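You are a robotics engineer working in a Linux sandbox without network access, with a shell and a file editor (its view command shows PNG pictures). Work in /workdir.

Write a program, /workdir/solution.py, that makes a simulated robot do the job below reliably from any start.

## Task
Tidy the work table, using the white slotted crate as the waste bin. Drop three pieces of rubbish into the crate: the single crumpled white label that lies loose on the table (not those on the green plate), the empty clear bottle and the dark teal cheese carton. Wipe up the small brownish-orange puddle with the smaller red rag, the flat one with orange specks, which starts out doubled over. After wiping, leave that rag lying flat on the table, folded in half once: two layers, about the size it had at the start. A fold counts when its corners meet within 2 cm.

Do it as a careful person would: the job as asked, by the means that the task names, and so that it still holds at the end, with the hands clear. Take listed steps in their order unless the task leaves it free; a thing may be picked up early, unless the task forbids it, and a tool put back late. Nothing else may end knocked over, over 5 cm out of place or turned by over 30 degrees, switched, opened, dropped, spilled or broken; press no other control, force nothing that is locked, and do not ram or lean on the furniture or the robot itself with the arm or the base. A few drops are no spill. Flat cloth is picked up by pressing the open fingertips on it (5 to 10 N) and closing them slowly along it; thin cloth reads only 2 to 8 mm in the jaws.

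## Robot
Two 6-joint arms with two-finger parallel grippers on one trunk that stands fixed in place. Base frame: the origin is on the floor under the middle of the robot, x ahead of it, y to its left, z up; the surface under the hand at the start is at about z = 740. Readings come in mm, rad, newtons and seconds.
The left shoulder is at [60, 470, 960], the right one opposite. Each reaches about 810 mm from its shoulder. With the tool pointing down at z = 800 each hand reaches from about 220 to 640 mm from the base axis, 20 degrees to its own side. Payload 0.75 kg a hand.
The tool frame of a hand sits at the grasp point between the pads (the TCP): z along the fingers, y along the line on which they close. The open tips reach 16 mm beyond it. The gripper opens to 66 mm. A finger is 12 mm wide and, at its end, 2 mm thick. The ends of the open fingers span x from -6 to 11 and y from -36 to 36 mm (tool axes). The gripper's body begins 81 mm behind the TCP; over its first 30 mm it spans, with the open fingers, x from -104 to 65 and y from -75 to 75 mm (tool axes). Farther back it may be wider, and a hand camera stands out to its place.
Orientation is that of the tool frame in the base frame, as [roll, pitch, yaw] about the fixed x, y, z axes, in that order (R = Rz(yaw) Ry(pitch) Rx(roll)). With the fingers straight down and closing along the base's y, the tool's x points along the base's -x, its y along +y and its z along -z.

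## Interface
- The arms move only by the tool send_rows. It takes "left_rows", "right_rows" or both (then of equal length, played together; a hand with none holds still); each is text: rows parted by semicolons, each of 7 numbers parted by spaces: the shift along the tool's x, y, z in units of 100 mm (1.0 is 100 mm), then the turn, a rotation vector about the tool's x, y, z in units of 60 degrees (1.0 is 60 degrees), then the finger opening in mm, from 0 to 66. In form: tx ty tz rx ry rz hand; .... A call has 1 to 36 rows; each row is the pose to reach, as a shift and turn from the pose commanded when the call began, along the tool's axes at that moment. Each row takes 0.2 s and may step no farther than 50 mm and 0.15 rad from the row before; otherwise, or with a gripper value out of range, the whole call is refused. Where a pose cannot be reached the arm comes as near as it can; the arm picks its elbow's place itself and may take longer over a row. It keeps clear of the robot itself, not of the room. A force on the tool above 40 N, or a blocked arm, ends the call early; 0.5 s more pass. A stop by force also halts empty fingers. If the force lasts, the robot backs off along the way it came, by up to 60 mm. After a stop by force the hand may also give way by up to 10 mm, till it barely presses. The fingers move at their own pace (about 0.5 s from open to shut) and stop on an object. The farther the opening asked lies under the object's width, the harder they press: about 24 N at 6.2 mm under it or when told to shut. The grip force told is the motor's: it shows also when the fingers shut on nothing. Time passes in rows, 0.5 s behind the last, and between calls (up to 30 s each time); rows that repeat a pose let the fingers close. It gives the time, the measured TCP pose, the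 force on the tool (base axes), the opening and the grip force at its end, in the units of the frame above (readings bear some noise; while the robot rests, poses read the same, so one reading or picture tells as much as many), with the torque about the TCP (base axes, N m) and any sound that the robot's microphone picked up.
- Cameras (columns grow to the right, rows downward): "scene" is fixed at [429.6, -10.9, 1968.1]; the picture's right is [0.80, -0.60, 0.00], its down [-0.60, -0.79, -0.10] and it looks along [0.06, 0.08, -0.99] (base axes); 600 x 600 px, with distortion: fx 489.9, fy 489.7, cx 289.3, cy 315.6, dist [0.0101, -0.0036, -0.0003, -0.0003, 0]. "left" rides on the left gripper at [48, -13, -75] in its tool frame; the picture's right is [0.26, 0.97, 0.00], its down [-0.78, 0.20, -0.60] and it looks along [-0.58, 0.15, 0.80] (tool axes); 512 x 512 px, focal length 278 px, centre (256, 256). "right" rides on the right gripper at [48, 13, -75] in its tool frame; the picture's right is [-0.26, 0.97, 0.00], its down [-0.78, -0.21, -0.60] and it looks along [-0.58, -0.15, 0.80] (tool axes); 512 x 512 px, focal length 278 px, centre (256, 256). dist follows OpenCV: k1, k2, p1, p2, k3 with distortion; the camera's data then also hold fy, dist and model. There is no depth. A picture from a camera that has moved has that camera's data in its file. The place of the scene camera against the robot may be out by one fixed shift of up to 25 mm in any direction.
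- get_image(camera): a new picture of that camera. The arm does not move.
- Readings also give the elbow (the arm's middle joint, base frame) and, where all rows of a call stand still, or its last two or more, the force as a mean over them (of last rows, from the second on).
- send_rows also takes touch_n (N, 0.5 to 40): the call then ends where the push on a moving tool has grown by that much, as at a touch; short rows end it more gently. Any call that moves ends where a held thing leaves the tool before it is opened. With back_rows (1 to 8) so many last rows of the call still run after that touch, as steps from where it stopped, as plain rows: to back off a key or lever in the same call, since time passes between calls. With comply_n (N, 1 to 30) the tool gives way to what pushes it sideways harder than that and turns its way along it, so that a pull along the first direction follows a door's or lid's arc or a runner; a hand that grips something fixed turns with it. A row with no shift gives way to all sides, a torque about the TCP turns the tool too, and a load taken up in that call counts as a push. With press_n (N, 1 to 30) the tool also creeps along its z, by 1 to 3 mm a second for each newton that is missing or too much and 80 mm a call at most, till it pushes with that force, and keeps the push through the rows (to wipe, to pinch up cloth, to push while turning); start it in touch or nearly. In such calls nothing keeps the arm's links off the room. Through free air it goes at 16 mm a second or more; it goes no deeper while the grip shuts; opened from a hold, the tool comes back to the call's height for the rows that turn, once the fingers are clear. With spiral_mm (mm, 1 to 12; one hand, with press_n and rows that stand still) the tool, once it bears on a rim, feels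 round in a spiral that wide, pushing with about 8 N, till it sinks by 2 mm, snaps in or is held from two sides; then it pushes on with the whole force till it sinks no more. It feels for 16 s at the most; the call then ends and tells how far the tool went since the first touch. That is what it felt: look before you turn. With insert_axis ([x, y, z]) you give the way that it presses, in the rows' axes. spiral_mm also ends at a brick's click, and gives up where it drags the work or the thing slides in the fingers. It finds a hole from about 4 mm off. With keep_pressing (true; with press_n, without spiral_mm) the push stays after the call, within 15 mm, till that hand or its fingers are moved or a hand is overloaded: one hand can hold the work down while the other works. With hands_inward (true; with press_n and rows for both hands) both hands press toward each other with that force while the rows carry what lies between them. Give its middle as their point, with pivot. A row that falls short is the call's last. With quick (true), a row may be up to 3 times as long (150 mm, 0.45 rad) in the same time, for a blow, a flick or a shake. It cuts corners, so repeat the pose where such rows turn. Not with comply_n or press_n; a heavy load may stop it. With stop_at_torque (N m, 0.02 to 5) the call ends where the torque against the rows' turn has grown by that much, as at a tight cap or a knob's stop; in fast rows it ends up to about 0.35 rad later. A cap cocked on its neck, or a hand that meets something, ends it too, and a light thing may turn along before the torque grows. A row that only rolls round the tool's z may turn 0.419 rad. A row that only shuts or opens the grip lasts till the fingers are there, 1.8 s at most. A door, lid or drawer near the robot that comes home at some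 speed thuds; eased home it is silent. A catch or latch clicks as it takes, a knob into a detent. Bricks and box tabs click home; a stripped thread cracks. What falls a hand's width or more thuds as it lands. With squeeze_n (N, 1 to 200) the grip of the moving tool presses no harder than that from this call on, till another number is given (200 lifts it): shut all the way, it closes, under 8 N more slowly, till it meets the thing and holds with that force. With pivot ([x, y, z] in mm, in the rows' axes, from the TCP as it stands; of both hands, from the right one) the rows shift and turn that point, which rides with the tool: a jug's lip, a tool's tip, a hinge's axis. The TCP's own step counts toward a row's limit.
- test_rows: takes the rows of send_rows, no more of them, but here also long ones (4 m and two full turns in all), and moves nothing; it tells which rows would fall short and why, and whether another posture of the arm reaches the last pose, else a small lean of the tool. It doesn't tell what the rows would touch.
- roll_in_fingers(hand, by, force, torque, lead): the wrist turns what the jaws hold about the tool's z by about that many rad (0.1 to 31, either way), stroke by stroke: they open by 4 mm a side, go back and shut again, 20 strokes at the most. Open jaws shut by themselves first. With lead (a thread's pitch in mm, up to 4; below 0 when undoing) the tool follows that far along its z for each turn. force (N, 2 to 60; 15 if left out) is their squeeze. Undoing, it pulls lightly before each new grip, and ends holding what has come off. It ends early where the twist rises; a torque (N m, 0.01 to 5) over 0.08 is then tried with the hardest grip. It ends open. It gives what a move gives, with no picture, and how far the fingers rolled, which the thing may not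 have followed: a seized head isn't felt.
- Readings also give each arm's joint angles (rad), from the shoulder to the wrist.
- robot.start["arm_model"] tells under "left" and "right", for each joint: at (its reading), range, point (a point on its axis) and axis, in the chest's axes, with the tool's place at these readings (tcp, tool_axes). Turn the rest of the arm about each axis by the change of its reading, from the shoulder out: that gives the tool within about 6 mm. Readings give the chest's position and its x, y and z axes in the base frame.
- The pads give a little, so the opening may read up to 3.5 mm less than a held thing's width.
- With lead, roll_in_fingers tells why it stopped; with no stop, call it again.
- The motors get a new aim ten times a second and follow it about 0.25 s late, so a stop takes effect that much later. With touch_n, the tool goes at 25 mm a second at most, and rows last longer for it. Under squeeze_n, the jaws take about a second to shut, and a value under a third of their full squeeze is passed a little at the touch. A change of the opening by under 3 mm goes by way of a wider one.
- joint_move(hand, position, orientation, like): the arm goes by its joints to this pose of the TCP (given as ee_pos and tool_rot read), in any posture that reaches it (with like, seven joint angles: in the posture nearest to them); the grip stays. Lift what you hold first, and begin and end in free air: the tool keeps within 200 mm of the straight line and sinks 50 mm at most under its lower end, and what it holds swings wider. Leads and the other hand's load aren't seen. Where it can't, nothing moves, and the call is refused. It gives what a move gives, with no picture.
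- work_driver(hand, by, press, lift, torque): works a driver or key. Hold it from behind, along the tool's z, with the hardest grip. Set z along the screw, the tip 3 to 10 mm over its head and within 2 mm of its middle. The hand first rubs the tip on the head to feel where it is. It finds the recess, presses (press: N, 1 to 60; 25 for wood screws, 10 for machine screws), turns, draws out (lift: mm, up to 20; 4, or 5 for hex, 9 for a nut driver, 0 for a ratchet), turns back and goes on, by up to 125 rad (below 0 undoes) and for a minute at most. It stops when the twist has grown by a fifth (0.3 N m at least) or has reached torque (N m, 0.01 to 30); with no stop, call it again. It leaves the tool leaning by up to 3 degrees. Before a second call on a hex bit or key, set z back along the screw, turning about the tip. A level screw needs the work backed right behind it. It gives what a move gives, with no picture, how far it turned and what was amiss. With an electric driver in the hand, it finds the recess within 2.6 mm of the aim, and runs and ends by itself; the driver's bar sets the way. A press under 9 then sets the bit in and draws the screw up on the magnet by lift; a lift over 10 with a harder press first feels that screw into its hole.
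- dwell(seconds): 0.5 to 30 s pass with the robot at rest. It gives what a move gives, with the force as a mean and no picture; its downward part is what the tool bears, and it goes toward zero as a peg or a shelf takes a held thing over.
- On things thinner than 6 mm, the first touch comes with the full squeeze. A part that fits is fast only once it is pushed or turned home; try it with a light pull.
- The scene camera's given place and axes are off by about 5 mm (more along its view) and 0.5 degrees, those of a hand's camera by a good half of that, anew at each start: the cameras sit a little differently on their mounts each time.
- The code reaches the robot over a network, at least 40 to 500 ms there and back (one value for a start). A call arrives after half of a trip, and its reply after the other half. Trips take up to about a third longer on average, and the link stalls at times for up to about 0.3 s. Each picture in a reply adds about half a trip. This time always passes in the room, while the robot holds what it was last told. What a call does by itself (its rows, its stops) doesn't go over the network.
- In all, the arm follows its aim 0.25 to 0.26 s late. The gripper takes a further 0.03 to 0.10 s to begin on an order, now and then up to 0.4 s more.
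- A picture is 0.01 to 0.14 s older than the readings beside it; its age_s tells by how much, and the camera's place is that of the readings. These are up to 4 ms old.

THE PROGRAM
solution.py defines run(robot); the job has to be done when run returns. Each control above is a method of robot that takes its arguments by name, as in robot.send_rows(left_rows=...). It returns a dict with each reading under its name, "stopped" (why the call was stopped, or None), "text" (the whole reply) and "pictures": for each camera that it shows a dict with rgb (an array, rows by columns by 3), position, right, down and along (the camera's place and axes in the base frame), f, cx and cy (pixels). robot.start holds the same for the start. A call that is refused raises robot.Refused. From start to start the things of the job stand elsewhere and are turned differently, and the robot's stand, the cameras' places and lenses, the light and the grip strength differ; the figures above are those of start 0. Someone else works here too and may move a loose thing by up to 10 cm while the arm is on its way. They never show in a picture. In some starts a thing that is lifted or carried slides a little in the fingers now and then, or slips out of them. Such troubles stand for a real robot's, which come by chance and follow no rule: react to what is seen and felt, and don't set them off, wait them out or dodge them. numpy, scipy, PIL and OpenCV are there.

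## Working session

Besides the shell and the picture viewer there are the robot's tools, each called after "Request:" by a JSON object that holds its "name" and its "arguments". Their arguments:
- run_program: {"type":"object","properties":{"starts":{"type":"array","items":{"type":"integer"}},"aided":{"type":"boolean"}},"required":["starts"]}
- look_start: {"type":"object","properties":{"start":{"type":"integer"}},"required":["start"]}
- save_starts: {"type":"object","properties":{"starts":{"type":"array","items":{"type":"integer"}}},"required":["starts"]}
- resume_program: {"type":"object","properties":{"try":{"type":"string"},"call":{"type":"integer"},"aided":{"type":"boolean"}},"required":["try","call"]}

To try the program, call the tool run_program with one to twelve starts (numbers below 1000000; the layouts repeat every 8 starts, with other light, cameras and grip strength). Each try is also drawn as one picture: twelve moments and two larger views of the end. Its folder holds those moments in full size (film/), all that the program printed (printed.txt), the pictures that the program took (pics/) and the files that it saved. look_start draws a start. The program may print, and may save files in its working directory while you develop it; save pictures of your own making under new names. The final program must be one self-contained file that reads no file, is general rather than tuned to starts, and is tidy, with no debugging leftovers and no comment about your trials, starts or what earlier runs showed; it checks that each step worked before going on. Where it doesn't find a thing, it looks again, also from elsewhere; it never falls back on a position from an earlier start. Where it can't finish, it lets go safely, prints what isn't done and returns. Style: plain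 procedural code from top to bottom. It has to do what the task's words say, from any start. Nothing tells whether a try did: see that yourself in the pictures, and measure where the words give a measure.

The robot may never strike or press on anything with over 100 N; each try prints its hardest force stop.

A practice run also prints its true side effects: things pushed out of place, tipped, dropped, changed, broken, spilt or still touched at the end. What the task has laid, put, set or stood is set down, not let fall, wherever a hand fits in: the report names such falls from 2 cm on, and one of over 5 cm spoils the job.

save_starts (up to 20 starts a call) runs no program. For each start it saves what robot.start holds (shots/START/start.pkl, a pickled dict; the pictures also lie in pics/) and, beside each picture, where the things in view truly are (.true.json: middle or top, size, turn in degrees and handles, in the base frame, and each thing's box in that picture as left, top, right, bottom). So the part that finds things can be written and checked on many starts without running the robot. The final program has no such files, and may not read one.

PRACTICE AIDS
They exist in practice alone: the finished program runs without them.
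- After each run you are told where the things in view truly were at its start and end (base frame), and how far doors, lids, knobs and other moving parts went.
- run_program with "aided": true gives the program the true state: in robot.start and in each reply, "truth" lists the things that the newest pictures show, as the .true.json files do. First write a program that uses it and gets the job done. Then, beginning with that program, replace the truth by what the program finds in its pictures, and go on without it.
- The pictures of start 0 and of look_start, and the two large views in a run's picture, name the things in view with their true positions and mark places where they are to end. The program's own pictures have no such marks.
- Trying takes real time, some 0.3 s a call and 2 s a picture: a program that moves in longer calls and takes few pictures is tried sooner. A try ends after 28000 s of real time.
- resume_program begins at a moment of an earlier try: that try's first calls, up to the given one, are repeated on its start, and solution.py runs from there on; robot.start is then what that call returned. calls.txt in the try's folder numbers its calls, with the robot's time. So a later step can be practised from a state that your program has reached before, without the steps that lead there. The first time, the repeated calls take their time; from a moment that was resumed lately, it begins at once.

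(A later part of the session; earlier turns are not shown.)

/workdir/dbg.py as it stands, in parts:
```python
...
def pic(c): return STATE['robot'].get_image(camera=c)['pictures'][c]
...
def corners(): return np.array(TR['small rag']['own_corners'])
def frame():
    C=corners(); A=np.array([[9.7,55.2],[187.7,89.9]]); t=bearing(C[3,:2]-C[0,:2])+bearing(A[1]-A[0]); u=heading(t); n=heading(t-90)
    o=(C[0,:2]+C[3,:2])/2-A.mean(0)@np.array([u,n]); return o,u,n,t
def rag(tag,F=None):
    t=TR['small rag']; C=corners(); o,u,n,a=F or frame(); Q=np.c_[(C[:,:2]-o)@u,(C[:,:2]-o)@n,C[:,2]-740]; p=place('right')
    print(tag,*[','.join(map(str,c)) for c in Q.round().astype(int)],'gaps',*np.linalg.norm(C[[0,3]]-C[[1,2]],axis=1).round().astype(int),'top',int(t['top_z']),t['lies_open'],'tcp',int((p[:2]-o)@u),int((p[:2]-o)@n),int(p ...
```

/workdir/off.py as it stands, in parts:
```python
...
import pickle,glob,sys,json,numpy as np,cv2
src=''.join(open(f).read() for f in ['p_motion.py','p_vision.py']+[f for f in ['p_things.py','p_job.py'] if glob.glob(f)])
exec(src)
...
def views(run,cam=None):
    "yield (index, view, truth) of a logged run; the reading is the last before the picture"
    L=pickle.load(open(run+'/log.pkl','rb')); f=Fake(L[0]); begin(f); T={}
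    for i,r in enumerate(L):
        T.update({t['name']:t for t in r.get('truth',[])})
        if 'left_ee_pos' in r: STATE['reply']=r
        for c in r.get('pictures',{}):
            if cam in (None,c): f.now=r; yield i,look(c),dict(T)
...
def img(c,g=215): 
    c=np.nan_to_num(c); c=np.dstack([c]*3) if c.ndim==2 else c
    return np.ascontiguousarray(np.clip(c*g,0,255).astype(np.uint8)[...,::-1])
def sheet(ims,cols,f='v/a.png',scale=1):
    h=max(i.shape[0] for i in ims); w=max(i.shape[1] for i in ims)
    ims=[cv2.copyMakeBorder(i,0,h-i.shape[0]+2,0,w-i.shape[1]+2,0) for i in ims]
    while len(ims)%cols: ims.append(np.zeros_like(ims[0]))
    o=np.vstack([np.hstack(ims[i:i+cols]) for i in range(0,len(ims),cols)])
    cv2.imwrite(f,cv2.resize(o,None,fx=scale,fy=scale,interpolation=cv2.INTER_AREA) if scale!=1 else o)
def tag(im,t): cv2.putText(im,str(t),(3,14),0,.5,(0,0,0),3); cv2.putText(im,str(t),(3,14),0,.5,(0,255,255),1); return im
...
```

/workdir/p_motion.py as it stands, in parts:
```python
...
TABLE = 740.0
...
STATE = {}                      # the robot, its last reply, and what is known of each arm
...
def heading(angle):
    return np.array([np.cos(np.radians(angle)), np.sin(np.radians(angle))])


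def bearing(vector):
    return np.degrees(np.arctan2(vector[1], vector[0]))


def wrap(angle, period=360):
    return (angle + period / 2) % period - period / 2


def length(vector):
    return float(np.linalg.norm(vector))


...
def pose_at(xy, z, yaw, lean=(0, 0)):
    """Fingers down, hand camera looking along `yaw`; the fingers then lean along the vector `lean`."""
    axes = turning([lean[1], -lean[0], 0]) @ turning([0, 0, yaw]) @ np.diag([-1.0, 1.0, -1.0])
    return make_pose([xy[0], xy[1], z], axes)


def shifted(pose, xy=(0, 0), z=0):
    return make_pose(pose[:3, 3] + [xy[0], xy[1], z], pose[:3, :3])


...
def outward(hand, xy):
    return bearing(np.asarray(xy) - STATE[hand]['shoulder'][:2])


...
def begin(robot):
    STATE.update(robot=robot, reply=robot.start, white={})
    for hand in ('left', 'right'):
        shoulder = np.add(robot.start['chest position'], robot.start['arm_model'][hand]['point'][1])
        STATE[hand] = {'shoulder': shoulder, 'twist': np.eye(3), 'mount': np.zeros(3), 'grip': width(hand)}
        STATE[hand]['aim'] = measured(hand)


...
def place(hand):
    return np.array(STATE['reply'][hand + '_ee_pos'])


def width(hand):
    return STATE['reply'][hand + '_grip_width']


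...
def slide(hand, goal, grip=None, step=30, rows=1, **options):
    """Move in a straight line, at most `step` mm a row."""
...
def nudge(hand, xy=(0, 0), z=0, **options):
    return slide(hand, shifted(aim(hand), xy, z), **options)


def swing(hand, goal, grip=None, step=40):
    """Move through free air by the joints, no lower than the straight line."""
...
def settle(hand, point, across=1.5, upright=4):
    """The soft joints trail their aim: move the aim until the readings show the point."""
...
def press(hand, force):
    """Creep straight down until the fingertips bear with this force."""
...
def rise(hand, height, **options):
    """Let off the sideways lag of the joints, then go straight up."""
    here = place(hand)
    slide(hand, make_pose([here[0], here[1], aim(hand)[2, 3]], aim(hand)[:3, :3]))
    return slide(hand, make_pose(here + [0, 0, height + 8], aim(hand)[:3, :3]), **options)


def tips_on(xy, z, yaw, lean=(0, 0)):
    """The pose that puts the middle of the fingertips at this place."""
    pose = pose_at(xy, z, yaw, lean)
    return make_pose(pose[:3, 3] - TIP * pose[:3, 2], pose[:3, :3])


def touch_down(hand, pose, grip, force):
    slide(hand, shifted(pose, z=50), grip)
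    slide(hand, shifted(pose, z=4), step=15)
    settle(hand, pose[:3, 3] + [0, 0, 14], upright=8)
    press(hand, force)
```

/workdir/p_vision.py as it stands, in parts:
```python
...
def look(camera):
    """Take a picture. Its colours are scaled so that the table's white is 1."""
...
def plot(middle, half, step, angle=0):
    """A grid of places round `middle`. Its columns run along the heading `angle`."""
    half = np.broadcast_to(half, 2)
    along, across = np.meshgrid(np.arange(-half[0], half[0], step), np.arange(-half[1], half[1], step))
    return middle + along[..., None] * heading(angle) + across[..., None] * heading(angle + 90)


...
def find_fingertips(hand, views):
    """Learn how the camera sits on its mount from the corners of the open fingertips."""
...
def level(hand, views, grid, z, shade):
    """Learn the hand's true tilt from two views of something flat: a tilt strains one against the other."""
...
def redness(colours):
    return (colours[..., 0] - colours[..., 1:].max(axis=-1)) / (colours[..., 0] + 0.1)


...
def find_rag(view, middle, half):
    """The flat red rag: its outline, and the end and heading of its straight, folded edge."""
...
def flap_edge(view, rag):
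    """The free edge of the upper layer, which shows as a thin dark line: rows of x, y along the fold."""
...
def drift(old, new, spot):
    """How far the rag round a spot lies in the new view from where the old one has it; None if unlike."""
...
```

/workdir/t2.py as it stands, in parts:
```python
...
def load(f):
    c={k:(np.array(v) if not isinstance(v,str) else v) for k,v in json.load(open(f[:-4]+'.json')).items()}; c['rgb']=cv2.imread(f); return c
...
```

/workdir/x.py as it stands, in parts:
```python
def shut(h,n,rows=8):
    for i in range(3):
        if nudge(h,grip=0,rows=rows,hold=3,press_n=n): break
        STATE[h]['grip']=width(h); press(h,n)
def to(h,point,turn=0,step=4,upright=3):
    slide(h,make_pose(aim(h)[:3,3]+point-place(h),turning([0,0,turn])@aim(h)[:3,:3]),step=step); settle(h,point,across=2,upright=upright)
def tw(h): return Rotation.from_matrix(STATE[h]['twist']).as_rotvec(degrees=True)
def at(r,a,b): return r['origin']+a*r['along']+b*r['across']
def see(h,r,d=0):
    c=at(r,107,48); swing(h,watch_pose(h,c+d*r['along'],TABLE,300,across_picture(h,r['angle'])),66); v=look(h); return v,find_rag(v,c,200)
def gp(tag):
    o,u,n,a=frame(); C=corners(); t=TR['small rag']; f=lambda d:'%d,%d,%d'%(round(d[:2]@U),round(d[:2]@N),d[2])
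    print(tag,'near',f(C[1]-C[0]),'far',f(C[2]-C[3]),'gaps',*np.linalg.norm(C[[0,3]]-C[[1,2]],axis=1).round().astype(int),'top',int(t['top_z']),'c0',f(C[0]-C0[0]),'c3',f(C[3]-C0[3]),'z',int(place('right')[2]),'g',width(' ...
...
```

Request:
{"name": "run_program", "arguments": {"starts": [0,8,3,5], "aided": true}}

```text
start 0: the program ran to its end; ended at 60 s after 47 calls; force stops 0; side effects: wiping rag was laid on the spill, not wiped over it; picture: runs/018_start0/film.png
truly, at the start (base frame, mm): crumpled label middle [360.0, 200.0, 742.0], its own corners [[342.0, 220.0, 740.0], [338.0, 184.0, 742.0], [378.0, 180.0, 742.0], [382.0, 216.0, 740.0]], 100% lying open; slotted crate middle [785.0, 331.0, 812.0], turned -6.0 degrees; empty bottle middle [432.0, 248.0, 817.0], turned -44.0 degrees; cheese carton middle [320.0, 100.0, 757.0], turned -90.0 degrees; small rag middle [380.0, -20.0, 742.0], its own corners [[278.0, -24.0, 740.0], [300.0, -20.0, 743.0], [465.0, -64.0, 744.0], [446.0, -92.0, 740.0]], 69% lying open; white work table top [588.0, -83.0, 740.0], turned -90.0 degrees; bottle cap middle [432.0, 248.0, 888.0], turned -44.0 degrees; paper label middle [542.0, -141.0, 751.0], its own corners [[557.0, -165.0, 745.0], [565.0, -126.0, 748.0], [528.0, -119.0, 762.0], [518.0, -157.0, 753.0]], 100% lying open; paper label middle [526.0, -175.0, 750.0], its own corners [[505.0, -192.0, 756.0], [510.0, -152.0, 756.0], [548.0, -157.0, 746.0], [543.0, -197.0, 745.0]], 100% lying open; paper label middle [540.0, -151.0, 751.0], its own corners [[516.0, -141.0, 761.0], [552.0, -126.0, 752.0], [566.0, -162.0, 746.0], [528.0, -177.0, 749.0]], 100% lying open; glue cap middle [461.0, -271.0, 753.0], turned -56.0 degrees; paper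 label middle [537.0, -206.0, 748.0], its own corners [[516.0, -188.0, 753.0], [520.0, -228.0, 753.0], [559.0, -223.0, 746.0], [554.0, -184.0, 743.0]], 100% lying open; paper label middle [581.0, -115.0, 750.0], its own corners [[608.0, -107.0, 750.0], [573.0, -89.0, 759.0], [554.0, -123.0, 751.0], [589.0, -141.0, 743.0]], 100% lying open; bottle cap middle [690.0, -64.0, 888.0], turned -94.0 degrees; paper label middle [585.0, -125.0, 749.0], its own corners [[605.0, -106.0, 751.0], [604.0, -145.0, 744.0], [564.0, -144.0, 746.0], [566.0, -105.0, 754.0]], 100% lying open; paper label middle [554.0, -193.0, 745.0], its own corners [[566.0, -219.0, 744.0], [529.0, -205.0, 750.0], [543.0, -167.0, 746.0], [580.0, -182.0, 743.0]], 100% lying open
truly, at the end (base frame, mm): crumpled label middle [360.0, 200.0, 742.0], its own corners [[342.0, 220.0, 740.0], [338.0, 184.0, 742.0], [378.0, 180.0, 742.0], [382.0, 216.0, 740.0]], 100% lying open; slotted crate middle [785.0, 331.0, 812.0], turned -6.0 degrees; empty bottle middle [432.0, 248.0, 817.0], turned -44.0 degrees; cheese carton middle [320.0, 100.0, 757.0], turned -90.0 degrees; small rag middle [376.0, -38.0, 742.0], its own corners [[277.0, -19.0, 740.0], [296.0, -19.0, 743.0], [443.0, -107.0, 747.0], [428.0, -120.0, 740.0]], 66% lying open; white work table top [588.0, -83.0, 740.0], turned -90.0 degrees; bottle cap middle [432.0, 248.0, 888.0], turned -44.0 degrees; paper label middle [542.0, -141.0, 751.0], its own corners [[557.0, -165.0, 745.0], [565.0, -126.0, 748.0], [528.0, -119.0, 762.0], [518.0, -157.0, 753.0]], 100% lying open; paper label middle [540.0, -151.0, 751.0], its own corners [[516.0, -141.0, 761.0], [552.0, -126.0, 752.0], [566.0, -162.0, 746.0], [528.0, -177.0, 749.0]], 100% lying open;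 paper label middle [526.0, -175.0, 750.0], its own corners [[505.0, -192.0, 756.0], [510.0, -152.0, 756.0], [548.0, -157.0, 746.0], [543.0, -197.0, 745.0]], 100% lying open; paper label middle [581.0, -115.0, 750.0], its own corners [[608.0, -107.0, 750.0], [573.0, -89.0, 759.0], [554.0, -123.0, 751.0], [589.0, -141.0, 743.0]], 100% lying open; paper label middle [585.0, -125.0, 749.0], its own corners [[605.0, -106.0, 751.0], [604.0, -145.0, 744.0], [564.0, -144.0, 746.0], [566.0, -105.0, 754.0]], 100% lying open; paper label middle [567.0, -169.0, 746.0], its own corners [[545.0, -187.0, 746.0], [585.0, -191.0, 744.0], [589.0, -151.0, 745.0], [549.0, -148.0, 749.0]], 100% lying open; bottle cap middle [690.0, -64.0, 888.0], turned -94.0 degrees; paper label middle [612.0, -111.0, 750.0], its own corners [[607.0, -85.0, 758.0], [584.0, -116.0, 749.0], [616.0, -138.0, 744.0], [640.0, -107.0, 752.0]], 100% lying open; paper label middle [537.0, -206.0, 748.0], its own corners [[516.0, -188.0, 753.0], [520.0, -228.0, 753.0], [559.0, -223.0, 746.0], [554.0, -184.0, 743.0]], 100% lying open
True [ 1.7 -1.3 -0. ] [-3.6  2.3 -0.8]
rag [285.2  53.3] 346.264
drift [  7. -12.] [ 10.  -11.5] miss [1.2 1.6 3.2]
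pinch near 21,-7,3 far 16,-38,7 gaps 22 42 top 751 c0 0,-1,0 c3 -1,4,0 z 758 g 1.5
lift near 24,-3,3 far 21,-44,27 gaps 24 56 top 768 c0 -2,-3,0 c3 -5,8,0 z 778 g 1.5
0,15 near 23,-2,3 far 23,-40,18 gaps 23 49 top 758 c0 -1,-2,0 c3 -7,21,0 z 768 g 1.5
0,28 near 22,5,3 far 25,-33,15 gaps 23 44 top 756 c0 -2,-5,0 c3 -12,31,0 z 765 g 1.5
-8,30 near 21,-1,3 far 19,-35,19 gaps 21 44 top 759 c0 -2,-5,0 c3 -12,31,0 z 768 g 1.5
-8,38 near 18,-3,3 far 17,-27,20 gaps 18 38 top 760 c0 -2,-5,0 c3 -12,31,0 z 769 g 1.5
free near 19,-4,3 far 12,-16,7 gaps 19 21 top 753 c0 -2,-5,0 c3 -12,31,0 z 802 g 21.0
end near 19,-4,3 far 12,-16,7 gaps 19 21 top 753 c0 -2,-5,0 c3 -12,31,0 z 947 g 66.0

start 8: the program ran to its end; ended at 62 s after 45 calls; force stops 0; side effects: wiping rag was laid on the spill, not wiped over it; picture: runs/018_start8/film.png
truly, at the start (base frame, mm): crumpled label middle [360.0, 200.0, 742.0], its own corners [[342.0, 220.0, 740.0], [338.0, 183.0, 742.0], [378.0, 180.0, 742.0], [382.0, 216.0, 740.0]], 100% lying open; slotted crate middle [785.0, 331.0, 812.0], turned -6.0 degrees; empty bottle middle [432.0, 248.0, 817.0], turned -44.0 degrees; cheese carton middle [320.0, 100.0, 757.0], turned -90.0 degrees; small rag middle [380.0, -20.0, 742.0], its own corners [[278.0, -24.0, 740.0], [300.0, -20.0, 743.0], [465.0, -64.0, 744.0], [446.0, -92.0, 740.0]], 69% lying open; white work table top [587.0, -84.0, 740.0], turned -90.0 degrees; bottle cap middle [432.0, 248.0, 888.0], turned -44.0 degrees; paper label middle [542.0, -142.0, 751.0], its own corners [[557.0, -165.0, 745.0], [565.0, -126.0, 748.0], [528.0, -120.0, 762.0], [518.0, -157.0, 753.0]], 100% lying open; paper label middle [526.0, -175.0, 750.0], its own corners [[505.0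, -192.0, 756.0], [510.0, -153.0, 756.0], [548.0, -157.0, 746.0], [543.0, -197.0, 745.0]], 100% lying open; paper label middle [540.0, -152.0, 751.0], its own corners [[516.0, -141.0, 761.0], [552.0, -126.0, 752.0], [566.0, -163.0, 746.0], [528.0, -177.0, 749.0]], 100% lying open; glue cap middle [461.0, -271.0, 753.0], turned -57.0 degrees; paper label middle [537.0, -206.0, 748.0], its own corners [[516.0, -188.0, 753.0], [520.0, -228.0, 753.0], [559.0, -224.0, 746.0], [554.0, -184.0, 743.0]], 100% lying open; paper label middle [581.0, -115.0, 750.0], its own corners [[608.0, -107.0, 750.0], [573.0, -89.0, 759.0], [554.0, -123.0, 751.0], [589.0, -141.0, 743.0]], 100% lying open; bottle cap middle [690.0, -64.0, 888.0], turned -94.0 degrees; paper label middle [565.0, -163.0, 745.0], its own corners [[575.0, -189.0, 744.0], [591.0, -152.0, 744.0], [554.0, -137.0, 749.0], [539.0, -174.0, 748.0]], 100% lying open; paper label middle [585.0, -125.0, 749.0], its own corners [[605.0, -106.0, 751.0], [604.0, -145.0, 744.0], [564.0, -144.0, 746.0], [566.0, -105.0, 754.0]], 100% lying open
truly, at the end (base frame, mm): crumpled label middle [360.0, 200.0, 742.0], its own corners [[342.0, 220.0, 740.0], [338.0, 183.0, 742.0], [378.0, 180.0, 742.0], [382.0, 216.0, 740.0]], 100% lying open; slotted crate middle [785.0, 331.0, 812.0], turned -6.0 degrees; empty bottle middle [432.0, 248.0, 817.0], turned -44.0 degrees; cheese carton middle [320.0, 100.0, 757.0], turned -90.0 degrees; small rag middle [366.0, -39.0, 743.0], its own corners [[266.0, -48.0, 740.0], [284.0, -44.0, 744.0], [442.0, -91.0, 745.0], [439.0, -100.0, 740.0]], 63% lying open; white work table top [587.0, -84.0, 740.0], turned -90.0 degrees; bottle cap middle [432.0, 248.0, 888.0], turned -44.0 degrees;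 paper label middle [542.0, -142.0, 751.0], its own corners [[557.0, -165.0, 745.0], [565.0, -126.0, 748.0], [528.0, -120.0, 762.0], [518.0, -157.0, 753.0]], 100% lying open; paper label middle [540.0, -152.0, 751.0], its own corners [[516.0, -141.0, 761.0], [552.0, -126.0, 752.0], [566.0, -163.0, 746.0], [528.0, -177.0, 749.0]], 100% lying open; paper label middle [526.0, -175.0, 750.0], its own corners [[505.0, -192.0, 756.0], [510.0, -153.0, 756.0], [548.0, -157.0, 746.0], [543.0, -197.0, 745.0]], 100% lying open; paper label middle [581.0, -115.0, 750.0], its own corners [[608.0, -107.0, 750.0], [573.0, -89.0, 759.0], [554.0, -123.0, 751.0], [589.0, -141.0, 743.0]], 100% lying open; paper label middle [585.0, -125.0, 749.0], its own corners [[605.0, -106.0, 751.0], [604.0, -145.0, 744.0], [564.0, -144.0, 746.0], [566.0, -105.0, 754.0]], 100% lying open; paper label middle [565.0, -163.0, 745.0], its own corners [[575.0, -189.0, 744.0], [591.0, -152.0, 744.0], [554.0, -137.0, 749.0], [539.0, -174.0, 748.0]], 100% lying open; bottle cap middle [690.0, -64.0, 888.0], turned -94.0 degrees; paper label middle [567.0, -169.0, 746.0], its own corners [[545.0, -187.0, 746.0], [585.0, -191.0, 744.0], [589.0, -151.0, 745.0], [549.0, -148.0, 749.0]], 100% lying open; paper label middle [537.0, -206.0, 748.0], its own corners [[516.0, -188.0, 753.0], [520.0, -228.0, 753.0], [559.0, -224.0, 746.0], [554.0, -184.0, 743.0]], 100% lying open
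False [0. 0. 0.] [-3.5 -2.5  0.5]
rag [277.9  45.4] 346.04932
drift [ 4.5 -4.5] [ 7.  -3.5] miss [2.8 2.6 2.9]
pinch near 27,-3,2 far 8,-24,4 gaps 27 25 top 751 c0 1,5,0 c3 1,4,0 z 758 g 1.6
lift near 33,-2,2 far 6,-28,5 gaps 33 29 top 758 c0 0,10,0 c3 1,5,0 z 769 g 1.6
0,10 near 33,2,3 far 9,-28,4 gaps 33 30 top 755 c0 0,20,0 c3 2,9,0 z 765 g 1.6
0,20 near 28,5,2 far 6,-15,5 gaps 29 17 top 756 c0 0,20,0 c3 2,9,0 z 766 g 1.6
-8,20 near 23,0,2 far -2,-7,5 gaps 23 9 top 758 c0 -4,23,0 c3 -1,9,0 z 768 g 1.6
-14,22 near 22,-4,3 far -3,-6,5 gaps 22 9 top 756 c0 -7,26,0 c3 -5,9,0 z 766 g 1.6
free near 17,-7,4 far 1,-9,5 gaps 19 11 top 753 c0 -7,26,0 c3 -5,9,0 z 800 g 21.4
end near 17,-7,4 far 1,-9,5 gaps 19 11 top 753 c0 -7,26,0 c3 -5,9,0 z 966 g 66.1

start 3: the program ran to its end; ended at 65 s after 41 calls; force stops 0; side effects: wiping rag was laid on the spill, not wiped over it; picture: runs/018_start3/film.png
truly, at the start (base frame, mm): crumpled label middle [360.0, 200.0, 742.0], its own corners [[342.0, 220.0, 740.0], [338.0, 184.0, 742.0], [378.0, 180.0, 742.0], [382.0, 216.0, 740.0]], 100% lying open; slotted crate middle [751.0, 328.0, 812.0], turned -99.0 degrees; empty bottle middle [443.0, 228.0, 817.0], turned -32.0 degrees; cheese carton middle [320.0, 100.0, 757.0], turned -90.0 degrees; small rag middle [380.0, -20.0, 742.0], its own corners [[278.0, -24.0, 740.0], [300.0, -20.0, 743.0], [465.0, -64.0, 744.0], [446.0, -92.0, 740.0]], 69% lying open; white work table top [588.0, -83.0, 740.0], turned -90.0 degrees; bottle cap middle [443.0, 228.0, 888.0], turned -32.0 degrees; paper label middle [526.0, -175.0, 750.0], its own corners [[505.0, -192.0, 756.0], [510.0, -152.0, 756.0], [548.0, -157.0, 746.0], [543.0, -197.0, 745.0]], 100%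 lying open; paper label middle [542.0, -141.0, 751.0], its own corners [[557.0, -165.0, 745.0], [565.0, -126.0, 748.0], [528.0, -119.0, 762.0], [518.0, -157.0, 753.0]], 100% lying open; paper label middle [540.0, -151.0, 751.0], its own corners [[516.0, -141.0, 761.0], [552.0, -126.0, 752.0], [566.0, -162.0, 746.0], [528.0, -177.0, 749.0]], 100% lying open; glue cap middle [461.0, -271.0, 753.0], turned -56.0 degrees; paper label middle [537.0, -206.0, 748.0], its own corners [[516.0, -188.0, 753.0], [520.0, -228.0, 753.0], [559.0, -223.0, 746.0], [554.0, -184.0, 743.0]], 100% lying open; paper label middle [581.0, -115.0, 750.0], its own corners [[608.0, -107.0, 750.0], [573.0, -89.0, 759.0], [554.0, -123.0, 751.0], [589.0, -141.0, 743.0]], 100% lying open; paper label middle [565.0, -163.0, 745.0], its own corners [[575.0, -189.0, 744.0], [591.0, -152.0, 744.0], [554.0, -137.0, 749.0], [539.0, -174.0, 748.0]], 100% lying open; paper label middle [554.0, -193.0, 745.0], its own corners [[566.0, -219.0, 744.0], [529.0, -205.0, 750.0], [543.0, -167.0, 746.0], [580.0, -182.0, 743.0]], 100% lying open; paper label middle [545.0, -218.0, 748.0], its own corners [[521.0, -204.0, 751.0], [531.0, -242.0, 753.0], [569.0, -233.0, 746.0], [559.0, -194.0, 745.0]], 100% lying open
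truly, at the end (base frame, mm): crumpled label middle [360.0, 200.0, 742.0], its own corners [[342.0, 220.0, 740.0], [338.0, 184.0, 742.0], [378.0, 180.0, 742.0], [382.0, 216.0, 740.0]], 100% lying open; slotted crate middle [751.0, 328.0, 812.0], turned -99.0 degrees; empty bottle middle [443.0, 228.0, 817.0], turned -32.0 degrees; cheese carton middle [320.0, 100.0, 757.0], turned -90.0 degrees; small rag middle [381.0, -28.0, 742.0], its own corners [[278.0, -27.0, 740.0], [300.0, -24.0, 743.0], [464.0, -75.0, 745.0], [444.0, -101.0, 740.0]], 69% lying open; white work table top [588.0, -83.0, 740.0], turned -90.0 degrees; bottle cap middle [443.0, 228.0, 888.0], turned -32.0 degrees; paper label middle [542.0, -141.0, 751.0], its own corners [[557.0, -165.0, 745.0], [565.0, -126.0, 748.0], [528.0, -119.0, 762.0], [518.0, -157.0, 753.0]], 100% lying open; paper label middle [540.0, -151.0, 751.0], its own corners [[516.0, -141.0, 761.0], [552.0, -126.0, 752.0], [566.0, -162.0, 746.0], [528.0, -177.0, 749.0]], 100% lying open; paper label middle [526.0, -175.0, 750.0], its own corners [[505.0, -192.0, 756.0], [510.0, -152.0, 756.0], [548.0, -157.0, 746.0], [543.0, -197.0, 745.0]], 100% lying open; paper label middle [581.0, -115.0, 750.0], its own corners [[608.0, -107.0, 750.0], [573.0, -89.0, 759.0], [554.0, -123.0, 751.0], [589.0, -141.0, 743.0]], 100% lying open; paper label middle [585.0, -125.0, 749.0], its own corners [[605.0, -106.0, 751.0], [604.0, -145.0, 744.0], [564.0, -144.0, 746.0], [566.0, -105.0, 754.0]], 100% lying open; paper label middle [565.0, -163.0, 745.0], its own corners [[575.0, -189.0, 744.0], [591.0, -152.0, 744.0], [554.0, -137.0, 749.0], [539.0, -174.0, 748.0]], 100% lying open; bottle cap middle [690.0, -64.0, 888.0], turned -94.0 degrees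; paper label middle [567.0, -169.0, 746.0], its own corners [[545.0, -187.0, 746.0], [585.0, -191.0, 744.0], [589.0, -151.0, 745.0], [549.0, -148.0, 749.0]], 100% lying open; paper label middle [612.0, -111.0, 750.0], its own corners [[607.0, -85.0, 758.0], [584.0, -116.0, 749.0], [616.0, -138.0, 744.0], [640.0, -107.0, 752.0]], 100% lying open
True [ 0.7 -3.  -0. ] [-5.1 -1.3  3.9]
rag [281.2  50.9] 348.90472
drift [  0.  -14.5] [ 10.5 -21.5] miss [3.4 5.4 5.9]
pinch near 21,-7,3 far 15,-29,4 gaps 22 33 top 751 c0 1,4,0 c3 -1,10,0 z 760 g 0.0
lift near 21,-7,3 far 15,-29,5 gaps 22 33 top 751 c0 1,3,0 c3 0,9,0 z 768 g 0.0
0,10 near 21,-7,3 far 15,-29,5 gaps 22 33 top 751 c0 1,3,0 c3 0,9,0 z 767 g 0.0
0,20 near 21,-7,3 far 15,-29,5 gaps 22 33 top 751 c0 1,3,0 c3 0,9,0 z 769 g 0.0
-8,20 near 21,-7,3 far 15,-29,5 gaps 22 33 top 751 c0 1,3,0 c3 0,9,0 z 771 g 0.0
-14,24 near 21,-7,3 far 15,-29,5 gaps 22 33 top 751 c0 1,3,0 c3 0,9,0 z 769 g 0.0
free near 21,-7,3 far 15,-29,5 gaps 22 33 top 751 c0 1,3,0 c3 0,9,0 z 803 g 21.5
end near 21,-7,3 far 15,-29,5 gaps 22 33 top 751 c0 1,3,0 c3 0,9,0 z 948 g 66.1

start 5: the program ran to its end; ended at 54 s after 41 calls; force stops 0; side effects: wiping rag was laid on the spill, not wiped over it; picture: runs/018_start5/film.png
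truly, at the start (base frame, mm): crumpled label middle [360.0, 200.0, 742.0], its own corners [[342.0, 220.0, 740.0], [338.0, 183.0, 742.0], [378.0, 180.0, 742.0], [382.0, 216.0, 740.0]], 100% lying open; slotted crate middle [708.0, 359.0, 812.0], turned -61.0 degrees; empty bottle middle [521.0, 8.0, 817.0], turned 78.0 degrees; cheese carton middle [320.0, 100.0, 757.0], turned -90.0 degrees; small rag middle [380.0, -20.0, 742.0], its own corners [[278.0, -24.0, 740.0], [300.0, -20.0, 743.0], [465.0, -64.0, 744.0], [446.0, -92.0, 740.0]], 69% lying open; white work table top [587.0, -84.0, 740.0], turned -90.0 degrees; bottle cap middle [521.0, 8.0, 888.0], turned 78.0 degrees; paper label middle [526.0, -175.0, 750.0], its own corners [[505.0, -192.0, 756.0], [510.0, -153.0, 756.0], [548.0, -157.0, 746.0], [543.0, -197.0, 745.0]], 100% lying open; paper label middle [542.0, -142.0, 751.0], its own corners [[557.0, -165.0, 745.0], [565.0, -126.0, 748.0], [528.0, -120.0, 762.0], [518.0, -157.0, 753.0]], 100% lying open; paper label middle [540.0, -152.0, 751.0], its own corners [[516.0, -141.0, 761.0], [552.0, -126.0, 752.0], [566.0, -163.0, 746.0], [528.0, -177.0, 749.0]], 100% lying open; glue cap middle [461.0, -271.0, 753.0], turned -57.0 degrees; paper label middle [537.0, -206.0, 748.0], its own corners [[516.0, -188.0, 753.0], [520.0, -228.0, 753.0], [559.0, -224.0, 746.0], [554.0, -184.0, 743.0]], 100% lying open; paper label middle [581.0, -115.0, 750.0], its own corners [[608.0, -107.0, 750.0], [573.0, -89.0, 759.0], [554.0, -123.0, 751.0], [589.0, -141.0, 743.0]], 100% lying open; paper label middle [565.0, -163.0, 745.0], its own corners [[575.0, -189.0, 744.0], [591.0, -152.0, 744.0], [554.0, -137.0, 749.0], [539.0, -174.0, 748.0]], 100% lying open;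 bottle cap middle [690.0, -64.0, 888.0], turned -94.0 degrees; paper label middle [554.0, -193.0, 745.0], its own corners [[566.0, -219.0, 744.0], [529.0, -205.0, 750.0], [543.0, -168.0, 746.0], [580.0, -182.0, 743.0]], 100% lying open
truly, at the end (base frame, mm): crumpled label middle [360.0, 200.0, 742.0], its own corners [[342.0, 220.0, 740.0], [338.0, 183.0, 742.0], [378.0, 180.0, 742.0], [382.0, 216.0, 740.0]], 100% lying open; slotted crate middle [708.0, 359.0, 812.0], turned -61.0 degrees; empty bottle middle [521.0, 8.0, 817.0], turned 78.0 degrees; cheese carton middle [320.0, 100.0, 757.0], turned -90.0 degrees; small rag middle [359.0, -36.0, 742.0], its own corners [[260.0, -60.0, 740.0], [286.0, -45.0, 749.0], [449.0, -66.0, 744.0], [438.0, -92.0, 740.0]], 67% lying open; white work table top [587.0, -84.0, 740.0], turned -90.0 degrees; bottle cap middle [521.0, 8.0, 888.0], turned 78.0 degrees; paper label middle [542.0, -142.0, 751.0], its own corners [[557.0, -165.0, 745.0], [565.0, -126.0, 748.0], [528.0, -120.0, 762.0], [518.0, -157.0, 753.0]], 100% lying open; paper label middle [540.0, -152.0, 751.0], its own corners [[516.0, -141.0, 761.0], [552.0, -126.0, 752.0], [566.0, -163.0, 746.0], [528.0, -177.0, 749.0]], 100% lying open; paper label middle [526.0, -175.0, 750.0], its own corners [[505.0, -192.0, 756.0], [510.0, -153.0, 756.0], [548.0, -157.0, 746.0], [543.0, -197.0, 745.0]], 100% lying open; paper label middle [581.0, -115.0, 750.0], its own corners [[608.0, -107.0, 750.0], [573.0, -89.0, 759.0], [554.0, -123.0, 751.0], [589.0, -141.0, 743.0]], 100% lying open; paper label middle [585.0, -125.0, 749.0], its own corners [[605.0, -106.0, 751.0], [604.0, -145.0, 744.0], [564.0, -144.0, 746.0], [566.0, -105.0, 754.0]], 100% lying open; bottle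 cap middle [690.0, -64.0, 888.0], turned -94.0 degrees; paper label middle [565.0, -163.0, 745.0], its own corners [[575.0, -189.0, 744.0], [591.0, -152.0, 744.0], [554.0, -137.0, 749.0], [539.0, -174.0, 748.0]], 100% lying open; paper label middle [567.0, -169.0, 746.0], its own corners [[545.0, -187.0, 746.0], [585.0, -191.0, 744.0], [589.0, -151.0, 745.0], [549.0, -148.0, 749.0]], 100% lying open; paper label middle [612.0, -111.0, 750.0], its own corners [[607.0, -85.0, 758.0], [584.0, -116.0, 749.0], [616.0, -139.0, 744.0], [640.0, -107.0, 752.0]], 100% lying open
True [ 1.9 -1.5 -0. ] [-6.5  2.9  2.5]
rag [283.   51.8] 346.43484
drift [  4.5 -16.5] [  7.  -21.5] miss [4.  6.7 2.9]
pinch near 30,-24,7 far 12,-32,4 gaps 39 34 top 753 c0 3,9,0 c3 4,0,0 z 758 g 1.8
lift near 29,-29,15 far 9,-30,4 gaps 44 32 top 755 c0 3,16,0 c3 5,0,0 z 766 g 1.8
0,10 near 30,-24,16 far 10,-31,4 gaps 42 32 top 756 c0 2,20,0 c3 5,0,0 z 767 g 1.8
-8,10 near 26,-30,18 far 8,-28,4 gaps 44 29 top 758 c0 -1,26,0 c3 2,0,0 z 769 g 1.8
-15,15 near 24,-32,16 far 7,-28,4 gaps 43 29 top 756 c0 -8,31,0 c3 -5,1,0 z 767 g 1.8
-15,24 near 27,-30,16 far 7,-28,4 gaps 43 29 top 756 c0 -11,39,0 c3 -8,2,0 z 767 g 1.8
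free near 23,-20,9 far 6,-28,4 gaps 31 29 top 751 c0 -11,39,0 c3 -8,2,0 z 803 g 20.5
end near 23,-20,9 far 6,-28,4 gaps 31 29 top 751 c0 -11,39,0 c3 -8,2,0 z 971 g 63.6
```

```bash
cd /workdir
cat > t8.py <<'E'
from off import *
out=[]
for s in (3,5,0):
    L=pickle.load(open(f'runs/018_start{s}/log.pkl','rb')); print(s)
    pics=[i for i,r in enumerate(L) if 'right' in r.get('pictures',{})]
    for i in range(pics[3]+1,pics[5]+2):
        r=L[i]
        if 'right_ee_pos' in r: print(i,np.array(r['right_ee_pos']),'aim',L[i+1]['aims']['right'][:3,3],np.degrees(r['right_tool_rot']),'F',np.array(r['right_contact_force']),r['args'].get('press_n',''))
        else: print(i,'pic')
    vs=[v for i,v,T in views(f'runs/018_start{s}','right')]
    for j in (4,5,6): out.append(tag(cv2.resize(img(vs[j]['colours'][20:340,100:420]**.8*1.1),(340,340)),f'{s}/{j}'))
sheet(out[:6],3)
E
python3 t8.py
```

```text
3
10 [409.6 -17.3 821.7] aim [410.7 -19.5 816. ] [-176.4   -2.4  149.7] F [-14.5 -18.3   1.5] 
11 [411.  -15.5 786.5] aim [410.7 -19.5 778. ] [-176.6   -2.4  149.5] F [2.1 4.4 4.9] 
12 [408.3 -22.  774.2] aim [410.4 -23.6 778. ] [-175.5   -2.5  149.3] F [12.  14.9  0.2] 
13 [410.  -20.1 784.3] aim [412.8 -21.1 787.8] [-175.5   -2.5  149.3] F [-14.4 -17.6  -0.1] 
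14 pic
15 [409.  -33.9 762.2] aim [412.8 -35.6 772.8] [-174.9   -2.6  149.3] F [18.4 24.5 -3.2] 
16 [410.6 -35.3 762.3] aim [414.5 -35.7 772.8] [-174.9   -2.7  149.2] F [ 5.3  8.7 -4.1] 
17 [411.6 -34.9 764.2] aim [414.6 -34.4 772.8] [-175.    -2.6  149.2] F [ -9.1 -11.2  -2. ] 
18 [411.6 -35.  764.8] aim [413.7 -33.6 772.8] [-175.    -2.6  149.2] F [ -9.6 -11.8  -1.3] 
19 [412.1 -34.5 765.6] aim [412.8 -32.6 772.8] [-175.1   -2.6  149.2] F [ -9.7 -12.4  -3.1] 
20 [411.3 -33.7 765.8] aim [411.4 -32.1 772.8] [-175.2   -2.6  149.2] F [-5.2 -8.2 -1.6] 
21 [413.7 -29.1 762. ] aim [411.4 -32.1 746. ] [-176.6   -2.4  149.2] F [-10.6 -13.3   9.1] 3
22 [414.1 -28.6 761.9] aim [411.4 -32.1 745.9] [-176.7   -2.3  149.2] F [-2.2 -4.2  7.9] 3
23 pic
24 [415.4 -26.7 760.9] aim [411.4 -32.1 744.9] [-177.3   -2.2  149.3] F [-2.9 -4.2  9.1] 3
5
10 [316.2  -7.9 824.5] aim [313.7 -10.2 816. ] [-176.3   -0.7  157.4] F [3.4 3.7 5. ] 
11 [316.2  -7.5 786.9] aim [313.7 -10.2 778. ] [-176.3   -0.7  157.3] F [2.3 4.1 5.3] 
12 [313.4 -11.5 780. ] aim [311.2 -13.  778. ] [-175.6   -0.7  157.2] F [5.8 7.9 3. ] 
13 pic
14 [313.8 -26.9 759.5] aim [315.7 -29.5 763. ] [-175.2   -0.9  157.4] F [ 9.2 17.2 -0.6] 
15 [315.9 -31.3 759.5] aim [320.  -29.3 771.5] [-174.4   -1.   157.3] F [-3.1 -4.  -5.3] 
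16 [319.  -27.4 768.4] aim [322.3 -24.7 780. ] [-174.4   -1.   157.2] F [-3.2 -5.7 -5.2] 
17 [319.2 -27.1 768.9] aim [321.5 -24.1 780. ] [-174.5   -1.   157.2] F [-3.8 -4.6 -4. ] 
18 [319.3 -26.8 769.3] aim [320.5 -23.7 780. ] [-174.5   -1.   157.2] F [-3.4 -6.  -3.6] 
19 [318.8 -26.4 769.5] aim [319.4 -23.7 780. ] [-174.5   -1.   157.2] F [ 4.6  4.9 -3.9] 
20 [321.6 -21.3 768.4] aim [319.4 -23.7 752.4] [-176.2   -0.7  157.2] F [1.7 1.2 4.8] 3
21 [322.2 -20.2 758.9] aim [319.4 -23.7 742.9] [-176.6   -0.7  157.2] F [-4.6 -6.5 10.3] 3
22 [322.2 -20.  758.9] aim [319.4 -23.7 742.9] [-176.6   -0.7  157.2] F [0.4 0.5 8.9] 3
23 pic
24 [322.6 -18.9 758.6] aim [319.4 -23.7 742.6] [-177.    -0.6  157.2] F [-0.5 -0.2  7.6] 3
0
10 [448.1 -45.6 821.5] aim [449.9 -48.3 816. ] [-176.1   -0.6  150.6] F [-19.4 -20.6   1.2] 
11 [448.9 -45.3 787.3] aim [449.9 -48.3 778. ] [-176.7   -0.5  150.4] F [2.9 3.2 5.1] 
12 [449.6 -47.7 783.7] aim [450.8 -51.3 778. ] [-176.5   -0.5  150.1] F [5.3 5.9 3.6] 
13 pic
14 [456.7 -59.5 768.5] aim [457.8 -63.3 763. ] [-176.4   -0.5  150.1] F [5.3 6.2 3. ] 
15 [457.9 -58.8 759.2] aim [457.8 -63.3 743.2] [-176.8   -0.4  150.1] F [-14.1 -13.1  10.1] 3
16 [458.1 -58.7 759.2] aim [457.8 -63.3 743.2] [-176.9   -0.4  150.2] F [-8.9 -8.2  8.4] 3
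17 pic
18 [459.5 -57.6 758.6] aim [457.8 -63.3 742.6] [-177.    -0.5  150.2] F [-1.9  0.   8.8] 3
```

View /workdir/v/a.png

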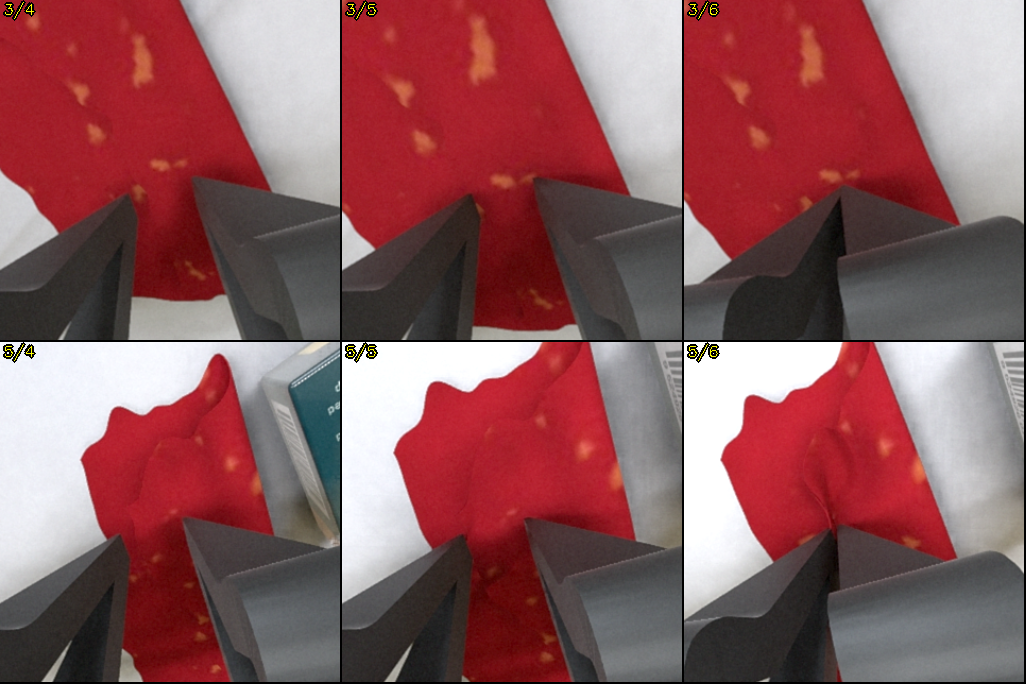

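```bash
cd /workdir
python3 - <<'E'
s=open('p_motion.py').read()
a=s.index("def touch_down")
s=s[:a]+'''def come_down(hand, pose, clearance, within=1.5):
    """Arrive this far above the pose. Coming in along the same slope each time, the joints trail alike."""
    arm, out = STATE[hand], outward(hand, pose[:2, 3])
    run_in = -14 * heading(out) + 10 * heading(out + 90)
    for _ in range(4):
        goal = shifted(pose, arm['lag'][:2], clearance + arm['lag'][2])
        slide(hand, shifted(goal, run_in, 42))
        if not slide(hand, goal, step=15):
            return False
        miss = pose[:3, 3] + [0, 0, clearance] - place(hand)
        arm['lag'] = np.clip(arm['lag'] + miss, -16, 16)
        if length(miss[:2]) < within and abs(miss[2]) < 7:
            break
    return True
'''
s=s.replace("'mount': np.zeros(3), 'grip': width(hand)}","'mount': np.zeros(3), 'lag': np.zeros(3),\n                       'grip': width(hand)}")
open('p_motion.py','w').write(s)
s=open('x.py').read()
a=s.index("def tug")
s=s[:a]+'''def land(h,v,p,P,grip,n,tol):
    swing(h,shifted(P,z=65),grip); come_down(h,P,24,4); dr=drift(v,look(h),p)
    for i in range(3):
        Q=shifted(P,dr if i==0 else cor); come_down(h,Q,18); press(h,n); d=drift(v,look(h),p); err=P[:2,3]+d-place(h)[:2]
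        print('land',dr,d,'err',err,'z',place(h)[2])
        if length(err)<tol: break
        cor=(Q-P)[:2,3]+err; rise(h,25,step=10)
def tug(h,v,r,u0,A,B,tilt,pulls,L):
    e=flap_edge(v,r); s=(e-r['origin'])@r['along']; k=np.abs(s-u0)<8; p=e[k].mean(0); ang=bearing(e[k][-1]-e[k][0]); ang=r['angle']+np.clip(wrap(ang-r['angle']),-20,20); d=heading(ang-90)
    land(h,v,p,tips_on(p+(B-A)/2*d,TABLE,ang,tilt*d),A+B,3,3.5); shut(h,3); gp('pinch'); q=place(h)
    rise(h,L-8,step=5); settle(h,q+[0,0,L],across=3,upright=3); gp('lift'); pic(h)
    for a,b in pulls:
        pull=a*r['along']+b*r['across']; to(h,q+np.r_[pull,L]); gp('%d,%d'%(a,b))
    pic(h); nudge(h,grip=A+B,rows=5); rise(h,40,step=10); gp('free')
def test(k):
    global U,N,C0
    h='right'; swing('left',pose_at([310,540],1000,15)); swing(h,pose_at([310,-540],1000,-15)); S=look('scene')
    r=find_rag(S,[400,50],[250,300])
    a,r1=see(h,r,-55); b,r=see(h,r,55); find_fingertips(h,[a,b]); r=find_rag(b,at(r,107,48),200)
    g=plot(at(r,107,45),[135,68],.5,r['angle']); z=TABLE+3.5-.015*((g-r['origin'])@r['across'])
    print(level(h,[a,b],g,z,lambda c:redness(c).clip(.25,1)-.25),tw(h),STATE[h]['mount'])
    v,r=see(h,r); p=at(r,111,74); land(h,v,p,tips_on(p,TABLE,r['angle']+90),{0:30,3:30,1:12,5:12}[k],4,6)
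    nudge(h,200*r['across']-25*r['along'],step=10,press_n=4); rag('wiped'); rise(h,30,step=10); r['origin']=at(r,-25,200)
    v,r=see(h,r); rag('seen'); o,U,N,_=frame(); C0=corners()
    u0,pulls={0:(182,[(0,15),(0,28),(-8,30),(-8,36)]),3:(150,[(0,12),(0,24),(-8,24),(-14,26)]),5:(125,[(-6,10),(-12,20),(-16,22)]),1:(110,[(-7,8),(-14,16),(-18,18)])}[k]
    tug(h,v,r,u0,11,10,2,pulls,9); see(h,r); gp('end')
'''
open('x.py','w').write(s)
E
cat p_motion.py p_vision.py dbg.py x.py > solution.py; python3 -c "import solution"
```

```text
(no output)
```

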